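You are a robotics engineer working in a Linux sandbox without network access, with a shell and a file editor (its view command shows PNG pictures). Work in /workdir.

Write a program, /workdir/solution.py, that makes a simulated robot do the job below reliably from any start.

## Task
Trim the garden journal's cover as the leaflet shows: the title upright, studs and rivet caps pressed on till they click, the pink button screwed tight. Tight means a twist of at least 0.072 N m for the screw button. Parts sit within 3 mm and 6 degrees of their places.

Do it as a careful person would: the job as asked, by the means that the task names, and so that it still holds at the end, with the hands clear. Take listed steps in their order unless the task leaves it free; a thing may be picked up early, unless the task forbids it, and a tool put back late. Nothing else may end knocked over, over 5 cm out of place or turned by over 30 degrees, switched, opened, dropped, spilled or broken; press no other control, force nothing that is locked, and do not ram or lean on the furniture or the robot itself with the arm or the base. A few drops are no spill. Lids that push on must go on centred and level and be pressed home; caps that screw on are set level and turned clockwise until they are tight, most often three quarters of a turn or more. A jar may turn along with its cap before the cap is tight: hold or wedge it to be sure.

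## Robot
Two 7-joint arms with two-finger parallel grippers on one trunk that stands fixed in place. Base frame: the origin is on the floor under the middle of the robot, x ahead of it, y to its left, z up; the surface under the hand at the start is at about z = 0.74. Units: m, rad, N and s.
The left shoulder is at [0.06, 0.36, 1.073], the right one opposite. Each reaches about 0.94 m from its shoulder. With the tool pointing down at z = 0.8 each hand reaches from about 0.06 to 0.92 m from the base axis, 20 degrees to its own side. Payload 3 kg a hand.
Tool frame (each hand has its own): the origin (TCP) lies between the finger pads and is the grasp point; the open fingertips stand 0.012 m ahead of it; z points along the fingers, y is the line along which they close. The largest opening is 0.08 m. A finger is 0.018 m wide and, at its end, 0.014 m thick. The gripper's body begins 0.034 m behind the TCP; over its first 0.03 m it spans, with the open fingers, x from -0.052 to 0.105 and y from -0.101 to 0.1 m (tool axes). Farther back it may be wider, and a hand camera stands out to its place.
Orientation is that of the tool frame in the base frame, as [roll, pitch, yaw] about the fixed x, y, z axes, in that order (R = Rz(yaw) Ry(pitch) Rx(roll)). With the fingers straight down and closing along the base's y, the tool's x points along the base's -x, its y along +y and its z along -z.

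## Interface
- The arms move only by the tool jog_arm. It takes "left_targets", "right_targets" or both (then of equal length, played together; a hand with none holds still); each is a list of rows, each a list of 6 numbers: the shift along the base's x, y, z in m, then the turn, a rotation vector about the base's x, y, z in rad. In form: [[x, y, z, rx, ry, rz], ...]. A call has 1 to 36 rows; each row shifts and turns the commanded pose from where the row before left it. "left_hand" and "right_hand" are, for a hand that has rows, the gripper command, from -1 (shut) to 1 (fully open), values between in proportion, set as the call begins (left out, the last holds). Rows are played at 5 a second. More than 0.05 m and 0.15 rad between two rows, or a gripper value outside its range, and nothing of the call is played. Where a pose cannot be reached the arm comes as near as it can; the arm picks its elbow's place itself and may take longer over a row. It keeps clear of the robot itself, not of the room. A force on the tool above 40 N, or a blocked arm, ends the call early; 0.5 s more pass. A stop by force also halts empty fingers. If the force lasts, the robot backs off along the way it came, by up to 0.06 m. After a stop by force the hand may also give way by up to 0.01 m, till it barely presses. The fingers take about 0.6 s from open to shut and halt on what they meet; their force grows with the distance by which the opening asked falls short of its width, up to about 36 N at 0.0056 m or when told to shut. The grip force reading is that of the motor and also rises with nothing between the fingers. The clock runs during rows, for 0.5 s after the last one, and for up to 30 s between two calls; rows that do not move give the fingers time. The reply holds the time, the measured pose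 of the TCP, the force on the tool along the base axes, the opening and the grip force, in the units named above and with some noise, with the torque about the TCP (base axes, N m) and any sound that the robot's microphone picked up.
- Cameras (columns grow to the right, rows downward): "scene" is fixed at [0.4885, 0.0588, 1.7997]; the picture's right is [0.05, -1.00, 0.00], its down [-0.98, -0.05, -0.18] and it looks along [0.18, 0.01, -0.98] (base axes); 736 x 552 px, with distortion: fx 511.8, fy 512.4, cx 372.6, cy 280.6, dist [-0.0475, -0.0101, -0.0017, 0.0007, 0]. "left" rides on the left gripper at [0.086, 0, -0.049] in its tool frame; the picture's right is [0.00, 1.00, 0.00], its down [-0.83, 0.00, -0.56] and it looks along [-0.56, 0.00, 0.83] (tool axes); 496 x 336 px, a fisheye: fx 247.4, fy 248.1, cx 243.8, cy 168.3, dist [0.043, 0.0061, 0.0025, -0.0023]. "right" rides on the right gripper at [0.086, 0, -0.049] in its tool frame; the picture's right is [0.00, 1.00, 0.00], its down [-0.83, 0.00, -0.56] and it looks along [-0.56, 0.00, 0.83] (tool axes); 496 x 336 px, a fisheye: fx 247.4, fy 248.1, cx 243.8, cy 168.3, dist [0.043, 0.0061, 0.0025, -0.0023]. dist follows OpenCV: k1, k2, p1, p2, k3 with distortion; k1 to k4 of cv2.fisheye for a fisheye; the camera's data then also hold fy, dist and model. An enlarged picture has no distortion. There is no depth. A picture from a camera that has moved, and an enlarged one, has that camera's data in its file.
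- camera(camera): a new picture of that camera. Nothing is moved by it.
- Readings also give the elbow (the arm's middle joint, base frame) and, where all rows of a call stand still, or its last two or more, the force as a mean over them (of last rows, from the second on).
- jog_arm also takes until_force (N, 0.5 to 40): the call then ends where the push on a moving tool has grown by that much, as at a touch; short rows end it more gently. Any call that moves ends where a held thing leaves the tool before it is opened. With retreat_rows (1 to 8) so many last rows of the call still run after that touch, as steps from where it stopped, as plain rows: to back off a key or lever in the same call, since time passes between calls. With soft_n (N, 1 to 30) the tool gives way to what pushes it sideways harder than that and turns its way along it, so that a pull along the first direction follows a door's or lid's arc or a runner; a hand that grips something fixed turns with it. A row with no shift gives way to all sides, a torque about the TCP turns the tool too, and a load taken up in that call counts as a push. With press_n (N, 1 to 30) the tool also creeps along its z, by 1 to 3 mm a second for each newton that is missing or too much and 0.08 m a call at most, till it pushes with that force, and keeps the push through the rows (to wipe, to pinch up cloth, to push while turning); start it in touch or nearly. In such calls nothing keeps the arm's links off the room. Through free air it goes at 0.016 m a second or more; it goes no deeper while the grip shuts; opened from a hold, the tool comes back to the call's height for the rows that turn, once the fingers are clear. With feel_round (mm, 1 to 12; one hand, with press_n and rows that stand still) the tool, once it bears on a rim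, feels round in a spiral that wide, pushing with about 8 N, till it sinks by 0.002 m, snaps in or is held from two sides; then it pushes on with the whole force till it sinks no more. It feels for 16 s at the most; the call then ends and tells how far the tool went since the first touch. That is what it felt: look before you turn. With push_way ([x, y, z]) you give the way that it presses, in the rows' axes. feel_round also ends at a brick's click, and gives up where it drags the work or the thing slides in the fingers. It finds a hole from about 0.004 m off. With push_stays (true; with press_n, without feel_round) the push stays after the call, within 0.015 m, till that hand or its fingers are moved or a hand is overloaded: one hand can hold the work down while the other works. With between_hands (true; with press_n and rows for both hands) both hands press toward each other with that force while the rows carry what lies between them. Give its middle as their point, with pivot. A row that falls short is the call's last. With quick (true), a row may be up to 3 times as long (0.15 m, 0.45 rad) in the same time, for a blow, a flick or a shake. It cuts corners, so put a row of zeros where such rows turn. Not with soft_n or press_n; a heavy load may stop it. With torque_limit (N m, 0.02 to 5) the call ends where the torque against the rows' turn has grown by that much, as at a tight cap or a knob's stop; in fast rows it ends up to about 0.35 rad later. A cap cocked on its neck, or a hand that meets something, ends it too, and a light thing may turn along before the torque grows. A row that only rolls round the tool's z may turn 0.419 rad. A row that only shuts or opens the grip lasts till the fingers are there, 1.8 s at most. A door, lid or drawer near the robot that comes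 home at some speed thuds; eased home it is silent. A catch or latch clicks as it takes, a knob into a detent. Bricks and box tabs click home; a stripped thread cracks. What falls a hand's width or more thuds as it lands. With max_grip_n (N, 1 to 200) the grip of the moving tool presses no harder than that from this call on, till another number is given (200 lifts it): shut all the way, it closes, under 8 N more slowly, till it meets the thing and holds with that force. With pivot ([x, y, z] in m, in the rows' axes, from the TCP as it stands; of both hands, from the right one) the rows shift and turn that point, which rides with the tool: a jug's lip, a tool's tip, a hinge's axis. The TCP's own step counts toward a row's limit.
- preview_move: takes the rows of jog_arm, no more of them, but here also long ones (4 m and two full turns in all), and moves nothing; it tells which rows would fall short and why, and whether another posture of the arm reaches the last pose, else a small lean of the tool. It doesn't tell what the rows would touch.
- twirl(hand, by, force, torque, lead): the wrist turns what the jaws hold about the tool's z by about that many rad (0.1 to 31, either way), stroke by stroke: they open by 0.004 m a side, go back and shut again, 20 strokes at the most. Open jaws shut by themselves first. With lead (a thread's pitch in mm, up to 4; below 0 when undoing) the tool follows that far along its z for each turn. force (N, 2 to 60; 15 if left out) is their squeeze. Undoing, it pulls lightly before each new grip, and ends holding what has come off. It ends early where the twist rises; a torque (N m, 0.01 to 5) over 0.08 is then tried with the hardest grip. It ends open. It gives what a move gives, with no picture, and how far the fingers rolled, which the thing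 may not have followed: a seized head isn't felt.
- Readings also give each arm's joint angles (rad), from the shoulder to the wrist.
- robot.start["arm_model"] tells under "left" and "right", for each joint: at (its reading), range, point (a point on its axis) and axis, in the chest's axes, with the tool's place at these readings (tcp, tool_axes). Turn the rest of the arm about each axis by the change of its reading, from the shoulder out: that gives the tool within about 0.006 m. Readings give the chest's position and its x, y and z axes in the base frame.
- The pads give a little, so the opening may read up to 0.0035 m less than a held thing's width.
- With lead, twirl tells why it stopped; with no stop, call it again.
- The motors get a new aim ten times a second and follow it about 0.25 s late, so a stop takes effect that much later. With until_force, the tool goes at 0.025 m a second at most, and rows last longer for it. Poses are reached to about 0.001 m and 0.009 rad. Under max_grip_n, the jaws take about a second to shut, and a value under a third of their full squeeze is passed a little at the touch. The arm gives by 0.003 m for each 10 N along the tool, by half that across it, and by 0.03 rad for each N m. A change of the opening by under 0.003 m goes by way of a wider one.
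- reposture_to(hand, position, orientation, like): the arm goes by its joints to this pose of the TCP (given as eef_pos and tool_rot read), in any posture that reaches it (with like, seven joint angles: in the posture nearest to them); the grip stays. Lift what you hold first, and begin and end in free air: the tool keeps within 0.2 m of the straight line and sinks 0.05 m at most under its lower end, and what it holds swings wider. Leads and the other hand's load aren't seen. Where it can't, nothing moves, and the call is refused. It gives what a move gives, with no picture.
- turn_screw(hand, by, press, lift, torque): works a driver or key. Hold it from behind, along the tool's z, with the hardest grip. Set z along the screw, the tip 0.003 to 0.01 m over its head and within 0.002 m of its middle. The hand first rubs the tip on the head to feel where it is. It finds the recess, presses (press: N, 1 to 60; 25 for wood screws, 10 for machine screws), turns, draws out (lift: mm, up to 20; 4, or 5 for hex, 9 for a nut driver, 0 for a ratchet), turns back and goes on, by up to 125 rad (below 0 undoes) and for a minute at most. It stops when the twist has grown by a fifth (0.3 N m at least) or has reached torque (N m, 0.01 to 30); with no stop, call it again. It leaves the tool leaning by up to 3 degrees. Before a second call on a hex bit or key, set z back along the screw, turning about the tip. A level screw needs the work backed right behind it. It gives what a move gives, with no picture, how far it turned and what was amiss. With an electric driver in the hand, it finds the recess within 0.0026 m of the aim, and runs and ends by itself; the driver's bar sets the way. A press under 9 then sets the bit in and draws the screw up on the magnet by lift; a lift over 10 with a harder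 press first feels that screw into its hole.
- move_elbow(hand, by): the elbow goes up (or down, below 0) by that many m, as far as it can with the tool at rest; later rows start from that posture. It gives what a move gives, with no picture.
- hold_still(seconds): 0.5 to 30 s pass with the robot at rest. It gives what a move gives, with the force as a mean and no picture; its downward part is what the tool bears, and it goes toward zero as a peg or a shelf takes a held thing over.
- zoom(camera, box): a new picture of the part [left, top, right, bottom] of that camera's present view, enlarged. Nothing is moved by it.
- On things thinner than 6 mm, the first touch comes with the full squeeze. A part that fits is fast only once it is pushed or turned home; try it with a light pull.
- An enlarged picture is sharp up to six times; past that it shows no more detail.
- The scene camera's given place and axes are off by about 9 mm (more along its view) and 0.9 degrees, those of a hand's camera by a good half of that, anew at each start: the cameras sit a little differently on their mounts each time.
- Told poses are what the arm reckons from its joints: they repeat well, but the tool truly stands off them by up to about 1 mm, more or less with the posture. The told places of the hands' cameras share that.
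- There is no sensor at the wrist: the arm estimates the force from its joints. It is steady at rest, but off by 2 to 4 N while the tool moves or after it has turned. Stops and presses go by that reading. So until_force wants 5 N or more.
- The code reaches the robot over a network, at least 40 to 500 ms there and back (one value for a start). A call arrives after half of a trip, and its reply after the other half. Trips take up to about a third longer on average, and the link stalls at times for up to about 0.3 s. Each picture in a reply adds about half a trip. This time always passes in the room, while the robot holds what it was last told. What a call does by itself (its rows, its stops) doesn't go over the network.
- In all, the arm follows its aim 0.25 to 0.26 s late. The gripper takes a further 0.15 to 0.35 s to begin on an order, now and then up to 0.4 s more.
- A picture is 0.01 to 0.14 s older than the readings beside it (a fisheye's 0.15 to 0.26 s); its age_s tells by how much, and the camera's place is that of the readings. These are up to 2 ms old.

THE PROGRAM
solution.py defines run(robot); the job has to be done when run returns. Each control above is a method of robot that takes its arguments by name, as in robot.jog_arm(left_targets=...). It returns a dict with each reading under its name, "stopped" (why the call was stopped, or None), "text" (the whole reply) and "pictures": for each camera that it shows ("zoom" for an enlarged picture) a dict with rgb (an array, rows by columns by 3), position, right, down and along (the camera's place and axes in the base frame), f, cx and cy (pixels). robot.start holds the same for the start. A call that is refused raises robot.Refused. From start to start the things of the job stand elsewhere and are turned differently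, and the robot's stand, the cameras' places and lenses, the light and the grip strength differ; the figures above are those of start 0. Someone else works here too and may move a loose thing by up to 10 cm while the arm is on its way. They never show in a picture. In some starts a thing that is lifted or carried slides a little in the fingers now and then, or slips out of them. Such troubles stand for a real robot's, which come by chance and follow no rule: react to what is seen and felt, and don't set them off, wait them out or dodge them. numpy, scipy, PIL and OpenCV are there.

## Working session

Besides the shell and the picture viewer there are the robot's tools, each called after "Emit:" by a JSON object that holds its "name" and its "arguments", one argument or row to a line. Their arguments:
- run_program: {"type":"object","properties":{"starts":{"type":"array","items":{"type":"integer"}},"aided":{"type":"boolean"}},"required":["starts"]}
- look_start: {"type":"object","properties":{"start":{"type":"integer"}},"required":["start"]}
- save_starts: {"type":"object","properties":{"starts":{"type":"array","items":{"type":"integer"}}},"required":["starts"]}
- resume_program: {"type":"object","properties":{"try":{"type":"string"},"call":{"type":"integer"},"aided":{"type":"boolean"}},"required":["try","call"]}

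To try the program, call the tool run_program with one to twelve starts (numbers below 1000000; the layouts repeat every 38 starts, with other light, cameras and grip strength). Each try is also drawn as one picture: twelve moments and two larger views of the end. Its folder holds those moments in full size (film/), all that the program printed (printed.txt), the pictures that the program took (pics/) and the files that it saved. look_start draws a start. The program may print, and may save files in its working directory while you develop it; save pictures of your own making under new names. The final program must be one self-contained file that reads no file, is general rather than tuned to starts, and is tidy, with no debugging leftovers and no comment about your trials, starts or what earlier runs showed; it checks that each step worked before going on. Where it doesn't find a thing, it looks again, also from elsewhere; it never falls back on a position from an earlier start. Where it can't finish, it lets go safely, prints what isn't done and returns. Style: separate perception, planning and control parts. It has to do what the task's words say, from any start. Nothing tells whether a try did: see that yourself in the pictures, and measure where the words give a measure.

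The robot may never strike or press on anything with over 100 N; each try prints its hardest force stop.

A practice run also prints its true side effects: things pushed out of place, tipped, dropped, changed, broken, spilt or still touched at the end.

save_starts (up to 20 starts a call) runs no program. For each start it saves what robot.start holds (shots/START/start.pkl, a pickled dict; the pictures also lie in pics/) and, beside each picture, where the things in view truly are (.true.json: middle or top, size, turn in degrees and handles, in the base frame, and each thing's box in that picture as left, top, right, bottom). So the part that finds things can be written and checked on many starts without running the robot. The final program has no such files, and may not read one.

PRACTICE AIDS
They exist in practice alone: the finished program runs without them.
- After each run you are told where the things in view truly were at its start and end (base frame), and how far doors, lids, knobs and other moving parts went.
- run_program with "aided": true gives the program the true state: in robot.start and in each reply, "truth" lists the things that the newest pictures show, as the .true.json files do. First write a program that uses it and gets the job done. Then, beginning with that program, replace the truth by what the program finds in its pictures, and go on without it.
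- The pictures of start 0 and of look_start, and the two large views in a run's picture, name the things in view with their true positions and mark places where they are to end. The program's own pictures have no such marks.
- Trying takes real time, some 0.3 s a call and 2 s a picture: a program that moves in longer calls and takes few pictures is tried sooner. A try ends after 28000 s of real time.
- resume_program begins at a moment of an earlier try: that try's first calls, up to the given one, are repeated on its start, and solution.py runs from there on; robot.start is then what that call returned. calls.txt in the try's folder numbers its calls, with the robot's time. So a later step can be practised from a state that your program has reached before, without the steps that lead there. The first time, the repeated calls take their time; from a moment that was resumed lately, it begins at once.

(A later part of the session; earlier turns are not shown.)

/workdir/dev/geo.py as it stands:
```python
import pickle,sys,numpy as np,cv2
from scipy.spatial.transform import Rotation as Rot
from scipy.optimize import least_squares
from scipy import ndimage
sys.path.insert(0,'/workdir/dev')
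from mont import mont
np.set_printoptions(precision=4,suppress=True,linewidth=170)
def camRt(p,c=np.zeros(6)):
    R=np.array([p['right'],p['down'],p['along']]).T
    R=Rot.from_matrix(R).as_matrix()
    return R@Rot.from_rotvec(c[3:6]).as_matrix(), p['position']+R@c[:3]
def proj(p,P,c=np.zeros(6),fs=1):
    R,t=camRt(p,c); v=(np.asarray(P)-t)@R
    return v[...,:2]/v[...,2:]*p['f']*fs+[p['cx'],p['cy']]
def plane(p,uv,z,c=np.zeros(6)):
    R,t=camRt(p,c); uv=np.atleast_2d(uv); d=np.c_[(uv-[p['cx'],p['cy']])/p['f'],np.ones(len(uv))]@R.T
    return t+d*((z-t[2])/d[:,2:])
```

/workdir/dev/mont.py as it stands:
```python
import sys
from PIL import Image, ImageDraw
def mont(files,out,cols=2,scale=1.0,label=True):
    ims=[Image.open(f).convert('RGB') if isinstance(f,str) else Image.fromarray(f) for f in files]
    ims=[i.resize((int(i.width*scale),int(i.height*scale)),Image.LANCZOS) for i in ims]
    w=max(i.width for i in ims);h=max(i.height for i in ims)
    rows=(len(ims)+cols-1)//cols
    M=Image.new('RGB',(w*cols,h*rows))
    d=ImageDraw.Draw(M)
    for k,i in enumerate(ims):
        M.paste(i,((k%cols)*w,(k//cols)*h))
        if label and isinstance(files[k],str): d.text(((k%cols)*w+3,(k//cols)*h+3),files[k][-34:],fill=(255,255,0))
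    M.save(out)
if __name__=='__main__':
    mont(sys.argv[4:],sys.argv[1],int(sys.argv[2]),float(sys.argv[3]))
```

Emit:
{"name": "run_program", "arguments": {
  "starts": [1,3,6,11,13,15,17,18],
  "aided": true
}}

```text
start 1: the program ran to its end; ended at 111 s after 63 calls; force stops 0; side effects: none; picture: runs/009_start1/film.png
truly, at the start (base frame, m): title card middle [0.672, 0.376, 0.758], turned -103.0 degrees; label frame middle [0.609, 0.39, 0.759], turned -103.0 degrees; lace rosette middle [0.547, 0.441, 0.759], turned -103.0 degrees; copper bezel middle [0.528, 0.36, 0.76], turned -103.0 degrees; key charm middle [0.655, -0.092, 0.759], turned -74.0 degrees; corner stud middle [0.48, -0.112, 0.746], turned 54.0 degrees; corner stud middle [0.765, -0.15, 0.746], turned -96.0 degrees; corner stud middle [0.566, -0.123, 0.746], turned 151.0 degrees; corner stud middle [0.773, -0.035, 0.746], turned -141.0 degrees; rivet cap middle [0.728, -0.001, 0.745], turned -158.0 degrees; rivet cap middle [0.824, -0.032, 0.745], turned 20.0 degrees; rivet cap middle [0.489, 0.177, 0.745], turned 102.0 degrees; screw button middle [0.655, 0.021, 0.748], turned 40.0 degrees; peg board middle [0.602, 0.392, 0.751], turned -103.0 degrees; garden journal middle [0.69, 0.15, 0.774], turned -90.0 degrees
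truly, at the end (base frame, m): title card middle [0.672, 0.376, 0.758], turned -103.0 degrees; label frame middle [0.609, 0.39, 0.759], turned -103.0 degrees; lace rosette middle [0.547, 0.441, 0.759], turned -103.0 degrees; copper bezel middle [0.528, 0.36, 0.76], turned -103.0 degrees; key charm middle [0.655, -0.092, 0.759], turned -74.0 degrees; corner stud middle [0.48, -0.112, 0.746], turned 54.0 degrees; corner stud middle [0.765, -0.15, 0.746], turned -96.0 degrees; corner stud middle [0.566, -0.123, 0.746], turned 151.0 degrees; corner stud middle [0.773, -0.035, 0.746], turned -141.0 degrees; rivet cap middle [0.728, -0.001, 0.745], turned -158.0 degrees; rivet cap middle [0.824, -0.032, 0.745], turned 20.0 degrees; rivet cap middle [0.489, 0.177, 0.745], turned 102.0 degrees; screw button middle [0.655, 0.021, 0.748], turned 40.0 degrees; peg board middle [0.602, 0.392, 0.751], turned -103.0 degrees; garden journal middle [0.69, 0.15, 0.774], turned -90.0 degrees; charm rest middle [0.655, -0.092, 0.751], turned -74.0 degrees

start 3: the program ran to its end; ended at 104 s after 63 calls; force stops 0; side effects: none; picture: runs/009_start3/film.png
truly, at the start (base frame, m): title card middle [0.855, 0.315, 0.758], turned -86.0 degrees; label frame middle [0.79, 0.311, 0.759], turned -86.0 degrees; lace rosette middle [0.716, 0.341, 0.759], turned -86.0 degrees; copper bezel middle [0.721, 0.258, 0.76], turned -86.0 degrees; key charm middle [0.755, -0.185, 0.759], turned -91.0 degrees; corner stud middle [0.507, -0.101, 0.746], turned -120.0 degrees; corner stud middle [0.852, -0.3, 0.746], turned -59.0 degrees; corner stud middle [0.539, 0.053, 0.746], turned 44.0 degrees; corner stud middle [0.773, -0.1, 0.746], turned 78.0 degrees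; rivet cap middle [0.869, -0.068, 0.745], turned -56.0 degrees; rivet cap middle [0.686, -0.105, 0.745], turned 19.0 degrees; rivet cap middle [0.814, -0.116, 0.745], turned -165.0 degrees; screw button middle [0.884, 0.044, 0.748], turned -69.0 degrees; garden journal middle [0.74, 0.1, 0.774], turned -90.0 degrees; charm rest middle [0.755, -0.184, 0.751], turned -91.0 degrees; peg board middle [0.783, 0.31, 0.751], turned -86.0 degrees
truly, at the end (base frame, m): title card middle [0.855, 0.315, 0.758], turned -86.0 degrees; label frame middle [0.79, 0.311, 0.759], turned -86.0 degrees; lace rosette middle [0.716, 0.341, 0.759], turned -86.0 degrees; copper bezel middle [0.721, 0.258, 0.76], turned -86.0 degrees; key charm middle [0.755, -0.185, 0.759], turned -91.0 degrees; corner stud middle [0.507, -0.101, 0.746], turned -120.0 degrees; corner stud middle [0.852, -0.3, 0.746], turned -59.0 degrees; corner stud middle [0.539, 0.053, 0.746], turned 44.0 degrees; corner stud middle [0.773, -0.1, 0.746], turned 78.0 degrees; rivet cap middle [0.869, -0.068, 0.745], turned -56.0 degrees; rivet cap middle [0.686, -0.105, 0.745], turned 19.0 degrees; rivet cap middle [0.814, -0.116, 0.745], turned -165.0 degrees; screw button middle [0.884, 0.044, 0.748], turned -69.0 degrees; peg board middle [0.783, 0.31, 0.751], turned -86.0 degrees; charm rest middle [0.755, -0.184, 0.751], turned -91.0 degrees; garden journal middle [0.74, 0.1, 0.774], turned -90.0 degrees

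start 6: the program ran to its end; ended at 100 s after 63 calls; force stops 0; side effects: none; picture: runs/009_start6/film.png
truly, at the start (base frame, m): title card middle [0.864, 0.434, 0.758], turned -82.0 degrees; label frame middle [0.8, 0.424, 0.759], turned -82.0 degrees; lace rosette middle [0.724, 0.449, 0.759], turned -82.0 degrees; copper bezel middle [0.736, 0.367, 0.76], turned -82.0 degrees; key charm middle [0.691, -0.009, 0.759], turned -61.0 degrees; corner stud middle [0.7, -0.107, 0.746], turned 79.0 degrees; corner stud middle [0.801, 0.031, 0.746], turned 47.0 degrees; corner stud middle [0.504, -0.075, 0.746], turned -29.0 degrees; corner stud middle [0.815, -0.218, 0.746], turned 44.0 degrees; rivet cap middle [0.675, 0.075, 0.745], turned 14.0 degrees; rivet cap middle [0.697, -0.222, 0.745], turned 171.0 degrees; rivet cap middle [0.635, -0.126, 0.745], turned 76.0 degrees; screw button middle [0.597, 0.017, 0.748], turned 92.0 degrees; charm rest middle [0.691, -0.008, 0.751], turned -61.0 degrees; garden journal middle [0.74, 0.2, 0.774], turned -90.0 degrees; peg board middle [0.793, 0.423, 0.751], turned -82.0 degrees
truly, at the end (base frame, m): title card middle [0.864, 0.434, 0.758], turned -82.0 degrees; label frame middle [0.8, 0.424, 0.759], turned -82.0 degrees; lace rosette middle [0.724, 0.449, 0.759], turned -82.0 degrees; copper bezel middle [0.736, 0.367, 0.76], turned -82.0 degrees; key charm middle [0.691, -0.009, 0.759], turned -61.0 degrees; corner stud middle [0.7, -0.107, 0.746], turned 79.0 degrees; corner stud middle [0.801, 0.031, 0.746], turned 47.0 degrees; corner stud middle [0.504, -0.075, 0.746], turned -29.0 degrees; corner stud middle [0.815, -0.218, 0.746], turned 44.0 degrees; rivet cap middle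 [0.675, 0.075, 0.745], turned 14.0 degrees; rivet cap middle [0.697, -0.222, 0.745], turned 171.0 degrees; rivet cap middle [0.635, -0.126, 0.745], turned 76.0 degrees; screw button middle [0.597, 0.017, 0.748], turned 92.0 degrees; garden journal middle [0.74, 0.2, 0.774], turned -90.0 degrees; peg board middle [0.793, 0.423, 0.751], turned -82.0 degrees; charm rest middle [0.691, -0.008, 0.751], turned -61.0 degrees

start 11: the program ran to its end; ended at 101 s after 63 calls; force stops 0; side effects: none; picture: runs/009_start11/film.png
truly, at the start (base frame, m): title card middle [0.67, 0.28, 0.758], turned -56.0 degrees; label frame middle [0.617, 0.243, 0.759], turned -56.0 degrees; lace rosette middle [0.537, 0.232, 0.759], turned -56.0 degrees; copper bezel middle [0.584, 0.163, 0.76], turned -56.0 degrees; key charm middle [0.748, -0.256, 0.759], turned -119.0 degrees; corner stud middle [0.585, -0.32, 0.746], turned -116.0 degrees; corner stud middle [0.607, -0.185, 0.746], turned -25.0 degrees; corner stud middle [0.689, -0.162, 0.746], turned 76.0 degrees; corner stud middle [0.628, -0.12, 0.746], turned 71.0 degrees; rivet cap middle [0.831, 0.044, 0.745], turned 29.0 degrees; rivet cap middle [0.78, -0.118, 0.745], turned 174.0 degrees; rivet cap middle [0.637, -0.346, 0.745], turned -140.0 degrees; screw button middle [0.846, -0.361, 0.748], turned -16.0 degrees; charm rest middle [0.749, -0.255, 0.751], turned -119.0 degrees; garden journal middle [0.69, 0.0, 0.774], turned -90.0 degrees; peg board middle [0.61, 0.239, 0.751], turned -56.0 degrees
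truly, at the end (base frame, m): title card middle [0.67, 0.28, 0.758], turned -56.0 degrees; label frame middle [0.617, 0.243, 0.759], turned -56.0 degrees; lace rosette middle [0.537, 0.232, 0.759], turned -56.0 degrees; copper bezel middle [0.584, 0.163, 0.76], turned -56.0 degrees; key charm middle [0.748, -0.256, 0.759], turned -119.0 degrees; corner stud middle [0.585, -0.32, 0.746], turned -116.0 degrees; corner stud middle [0.607, -0.185, 0.746], turned -25.0 degrees; corner stud middle [0.689, -0.162, 0.746], turned 76.0 degrees; corner stud middle [0.628, -0.12, 0.746], turned 71.0 degrees; rivet cap middle [0.831, 0.044, 0.745], turned 29.0 degrees; rivet cap middle [0.78, -0.118, 0.745], turned 174.0 degrees; rivet cap middle [0.637, -0.346, 0.745], turned -140.0 degrees; screw button middle [0.846, -0.361, 0.748], turned -16.0 degrees; peg board middle [0.61, 0.239, 0.751], turned -56.0 degrees; charm rest middle [0.749, -0.255, 0.751], turned -119.0 degrees; garden journal middle [0.69, 0.0, 0.774], turned -90.0 degrees

start 13: the program ran to its end; ended at 101 s after 63 calls; force stops 0; side effects: none; picture: runs/009_start13/film.png
truly, at the start (base frame, m): title card middle [0.729, 0.445, 0.758], turned -83.0 degrees; label frame middle [0.664, 0.438, 0.759], turned -83.0 degrees; lace rosette middle [0.589, 0.464, 0.759], turned -83.0 degrees; copper bezel middle [0.598, 0.381, 0.76], turned -83.0 degrees; key charm middle [0.704, -0.126, 0.759], turned -70.0 degrees; corner stud middle [0.689, -0.213, 0.746], turned 111.0 degrees; corner stud middle [0.437, 0.054, 0.746], turned -46.0 degrees; corner stud middle [0.463, 0.21, 0.746], turned 5.0 degrees; corner stud middle [0.584, 0.002, 0.746], turned -151.0 degrees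; rivet cap middle [0.546, -0.258, 0.745], turned -45.0 degrees; rivet cap middle [0.694, 0.007, 0.745], turned 40.0 degrees; rivet cap middle [0.883, -0.086, 0.745], turned -179.0 degrees; screw button middle [0.761, -0.041, 0.748], turned 136.0 degrees; peg board middle [0.657, 0.437, 0.751], turned -83.0 degrees; charm rest middle [0.704, -0.125, 0.751], turned -70.0 degrees; garden journal middle [0.69, 0.15, 0.774], turned -90.0 degrees
truly, at the end (base frame, m): title card middle [0.729, 0.445, 0.758], turned -83.0 degrees; label frame middle [0.664, 0.438, 0.759], turned -83.0 degrees; lace rosette middle [0.589, 0.464, 0.759], turned -83.0 degrees; copper bezel middle [0.598, 0.381, 0.76], turned -83.0 degrees; key charm middle [0.704, -0.126, 0.759], turned -70.0 degrees; corner stud middle [0.689, -0.213, 0.746], turned 111.0 degrees; corner stud middle [0.437, 0.054, 0.746], turned -46.0 degrees; corner stud middle [0.463, 0.21, 0.746], turned 5.0 degrees; corner stud middle [0.584, 0.002, 0.746], turned -151.0 degrees; rivet cap middle [0.546, -0.258, 0.745], turned -45.0 degrees; rivet cap middle [0.694, 0.007, 0.745], turned 40.0 degrees; rivet cap middle [0.883, -0.086, 0.745], turned -179.0 degrees; screw button middle [0.761, -0.041, 0.748], turned 136.0 degrees; peg board middle [0.657, 0.437, 0.751], turned -83.0 degrees; garden journal middle [0.69, 0.15, 0.774], turned -90.0 degrees; charm rest middle [0.704, -0.125, 0.751], turned -70.0 degrees

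start 15: the program ran to its end; ended at 92 s after 63 calls; force stops 0; side effects: none; picture: runs/009_start15/film.png
truly, at the start (base frame, m): title card middle [0.811, 0.348, 0.758], turned -76.0 degrees; label frame middle [0.748, 0.332, 0.759], turned -76.0 degrees; lace rosette middle [0.669, 0.348, 0.759], turned -76.0 degrees; copper bezel middle [0.69, 0.268, 0.76], turned -76.0 degrees; key charm middle [0.788, -0.146, 0.759], turned -116.0 degrees; corner stud middle [0.886, -0.043, 0.746], turned 37.0 degrees; corner stud middle [0.858, -0.171, 0.746], turned -37.0 degrees; corner stud middle [0.633, -0.316, 0.746], turned 51.0 degrees; corner stud middle [0.61, -0.047, 0.746], turned 167.0 degrees; rivet cap middle [0.561, -0.03, 0.745], turned -42.0 degrees; rivet cap middle [0.843, -0.014, 0.745], turned 123.0 degrees; rivet cap middle [0.681, -0.302, 0.745], turned 34.0 degrees; screw button middle [0.692, -0.027, 0.748], turned -120.0 degrees; charm rest middle [0.788, -0.145, 0.751], turned -116.0 degrees; garden journal middle [0.74, 0.1, 0.774], turned -90.0 degrees; peg board middle [0.74, 0.33, 0.751], turned -76.0 degrees
truly, at the end (base frame, m): title card middle [0.811, 0.348, 0.758], turned -76.0 degrees; label frame middle [0.748, 0.332, 0.759], turned -76.0 degrees; lace rosette middle [0.669, 0.348, 0.759], turned -76.0 degrees; copper bezel middle [0.69, 0.268, 0.76], turned -76.0 degrees; key charm middle [0.788, -0.146, 0.759], turned -116.0 degrees; corner stud middle [0.886, -0.043, 0.746], turned 37.0 degrees; corner stud middle [0.858, -0.171, 0.746], turned -37.0 degrees; corner stud middle [0.633, -0.316, 0.746], turned 51.0 degrees; corner stud middle [0.61, -0.047, 0.746], turned 167.0 degrees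; rivet cap middle [0.561, -0.03, 0.745], turned -42.0 degrees; rivet cap middle [0.843, -0.014, 0.745], turned 123.0 degrees; rivet cap middle [0.681, -0.302, 0.745], turned 34.0 degrees; screw button middle [0.692, -0.027, 0.748], turned -120.0 degrees; peg board middle [0.74, 0.33, 0.751], turned -76.0 degrees; garden journal middle [0.74, 0.1, 0.774], turned -90.0 degrees; charm rest middle [0.788, -0.145, 0.751], turned -116.0 degrees

start 17: the program ran to its end; ended at 90 s after 63 calls; force stops 0; side effects: none; picture: runs/009_start17/film.png
truly, at the start (base frame, m): title card middle [0.771, 0.286, 0.758], turned -88.0 degrees; label frame middle [0.706, 0.284, 0.759], turned -88.0 degrees; lace rosette middle [0.633, 0.316, 0.759], turned -88.0 degrees; copper bezel middle [0.635, 0.233, 0.76], turned -88.0 degrees; key charm middle [0.81, -0.171, 0.759], turned -113.0 degrees; corner stud middle [0.876, 0.185, 0.746], turned 122.0 degrees; corner stud middle [0.528, 0.083, 0.746], turned -166.0 degrees; corner stud middle [0.586, -0.25, 0.746], turned -86.0 degrees; corner stud middle [0.761, -0.318, 0.746], turned 170.0 degrees; rivet cap middle [0.591, 0.102, 0.745], turned -52.0 degrees; rivet cap middle [0.679, -0.221, 0.745], turned -83.0 degrees; rivet cap middle [0.599, -0.16, 0.745], turned 78.0 degrees; screw button middle [0.885, -0.193, 0.748], turned 140.0 degrees; peg board middle [0.698, 0.283, 0.751], turned -88.0 degrees; charm rest middle [0.81, -0.17, 0.751], turned -113.0 degrees; garden journal middle [0.74, 0.05, 0.774], turned -90.0 degrees
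truly, at the end (base frame, m): title card middle [0.771, 0.286, 0.758], turned -88.0 degrees; label frame middle [0.706, 0.284, 0.759], turned -88.0 degrees; lace rosette middle [0.633, 0.316, 0.759], turned -88.0 degrees; copper bezel middle [0.635, 0.233, 0.76], turned -88.0 degrees; key charm middle [0.81, -0.171, 0.759], turned -113.0 degrees; corner stud middle [0.876, 0.185, 0.746], turned 122.0 degrees; corner stud middle [0.528, 0.083, 0.746], turned -166.0 degrees; corner stud middle [0.586, -0.25, 0.746], turned -86.0 degrees; corner stud middle [0.761, -0.318, 0.746], turned 170.0 degrees; rivet cap middle [0.591, 0.102, 0.745], turned -52.0 degrees; rivet cap middle [0.679, -0.221, 0.745], turned -83.0 degrees; rivet cap middle [0.599, -0.16, 0.745], turned 78.0 degrees; screw button middle [0.885, -0.193, 0.748], turned 140.0 degrees; peg board middle [0.698, 0.283, 0.751], turned -88.0 degrees; charm rest middle [0.81, -0.17, 0.751], turned -113.0 degrees; garden journal middle [0.74, 0.05, 0.774], turned -90.0 degrees

start 18: the program ran to its end; ended at 89 s after 63 calls; force stops 0; side effects: none; picture: runs/009_start18/film.png
truly, at the start (base frame, m): title card middle [0.637, 0.348, 0.758], turned -58.0 degrees; label frame middle [0.582, 0.313, 0.759], turned -58.0 degrees; lace rosette middle [0.502, 0.305, 0.759], turned -58.0 degrees; copper bezel middle [0.546, 0.234, 0.76], turned -58.0 degrees; key charm middle [0.81, -0.09, 0.759], turned -117.0 degrees; corner stud middle [0.746, -0.215, 0.746], turned -14.0 degrees; corner stud middle [0.646, -0.156, 0.746], turned -45.0 degrees; corner stud middle [0.473, -0.14, 0.746], turned -55.0 degrees; corner stud middle [0.819, -0.274, 0.746], turned -130.0 degrees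; rivet cap middle [0.563, -0.113, 0.745], turned -162.0 degrees; rivet cap middle [0.728, -0.135, 0.745], turned 85.0 degrees; rivet cap middle [0.906, -0.167, 0.745], turned -55.0 degrees; screw button middle [0.546, -0.044, 0.748], turned -154.0 degrees; peg board middle [0.576, 0.309, 0.751], turned -58.0 degrees; garden journal middle [0.69, 0.05, 0.774], turned -90.0 degrees; charm rest middle [0.811, -0.089, 0.751], turned -117.0 degrees
truly, at the end (base frame, m): title card middle [0.637, 0.348, 0.758], turned -58.0 degrees; label frame middle [0.582, 0.313, 0.759], turned -58.0 degrees; lace rosette middle [0.502, 0.305, 0.759], turned -58.0 degrees; copper bezel middle [0.546, 0.234, 0.76], turned -58.0 degrees; key charm middle [0.81, -0.09, 0.759], turned -117.0 degrees; corner stud middle [0.746, -0.215, 0.746], turned -14.0 degrees; corner stud middle [0.646, -0.156, 0.746], turned -45.0 degrees; corner stud middle [0.473, -0.14, 0.746], turned -55.0 degrees; corner stud middle [0.819, -0.274, 0.746], turned -130.0 degrees; rivet cap middle [0.563, -0.113, 0.745], turned -162.0 degrees; rivet cap middle [0.728, -0.135, 0.745], turned 85.0 degrees; rivet cap middle [0.906, -0.167, 0.745], turned -55.0 degrees; screw button middle [0.546, -0.044, 0.748], turned -154.0 degrees; peg board middle [0.576, 0.309, 0.751], turned -58.0 degrees; garden journal middle [0.69, 0.05, 0.774], turned -90.0 degrees
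```

```bash
cd /workdir; cat > dev/s10.py <<'E'
from geo import *
import glob
ims=[]
for s in (1,3,6,11,13,15,17,18):
    L=pickle.load(open(f'runs/009_start{s}/log.pkl','rb'))
    ims+=[l['pic']['rgb'] for l in L if l['tag'] in('S','F')][1:5]
    print(s,[t for l in L for t in l['truth'] if t['name'] in('leaflet',)][:1])
print([t for l in L for t in l['truth'] if t['name'] in('charm rest',)][:1])
mont(ims,'v/a.png',8,0.45)
E
python3 dev/s10.py
```

```text
1 [{'name': 'leaflet', 'centre': [1.009, 0.141, 0.873], 'size': [0.42, 0.193, 0.265], 'yaw': -88.0, 'tilt': 0, 'foot_top_z': [0.74, 1.005]}]
3 [{'name': 'leaflet', 'centre': [1.022, 0.142, 0.873], 'size': [0.42, 0.193, 0.265], 'yaw': -89.0, 'tilt': 0, 'foot_top_z': [0.74, 1.005]}]
6 [{'name': 'leaflet', 'centre': [1.037, 0.263, 0.873], 'size': [0.42, 0.193, 0.265], 'yaw': -85.0, 'tilt': 0, 'foot_top_z': [0.74, 1.005]}]
11 [{'name': 'leaflet', 'centre': [0.971, -0.071, 0.873], 'size': [0.42, 0.193, 0.265], 'yaw': -85.0, 'tilt': 0, 'foot_top_z': [0.74, 1.005]}]
13 [{'name': 'leaflet', 'centre': [0.975, 0.22, 0.873], 'size': [0.42, 0.193, 0.265], 'yaw': -88.0, 'tilt': 0, 'foot_top_z': [0.74, 1.005]}]
15 [{'name': 'leaflet', 'centre': [1.036, 0.075, 0.873], 'size': [0.42, 0.193, 0.265], 'yaw': -88.0, 'tilt': 0, 'foot_top_z': [0.74, 1.005]}]
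17 [{'name': 'leaflet', 'centre': [1.027, 0.017, 0.873], 'size': [0.42, 0.193, 0.265], 'yaw': -90.0, 'tilt': 0, 'foot_top_z': [0.74, 1.005]}]
18 [{'name': 'leaflet', 'centre': [0.972, 0.18, 0.873], 'size': [0.42, 0.193, 0.265], 'yaw': -92.0, 'tilt': 0, 'foot_top_z': [0.74, 1.005]}]
[{'name': 'charm rest', 'centre': [0.811, -0.089, 0.751], 'size': [0.09, 0.036, 0.022], 'yaw': -117.0, 'tilt': 0, 'foot_top_z': [0.74, 0.762]}]
```

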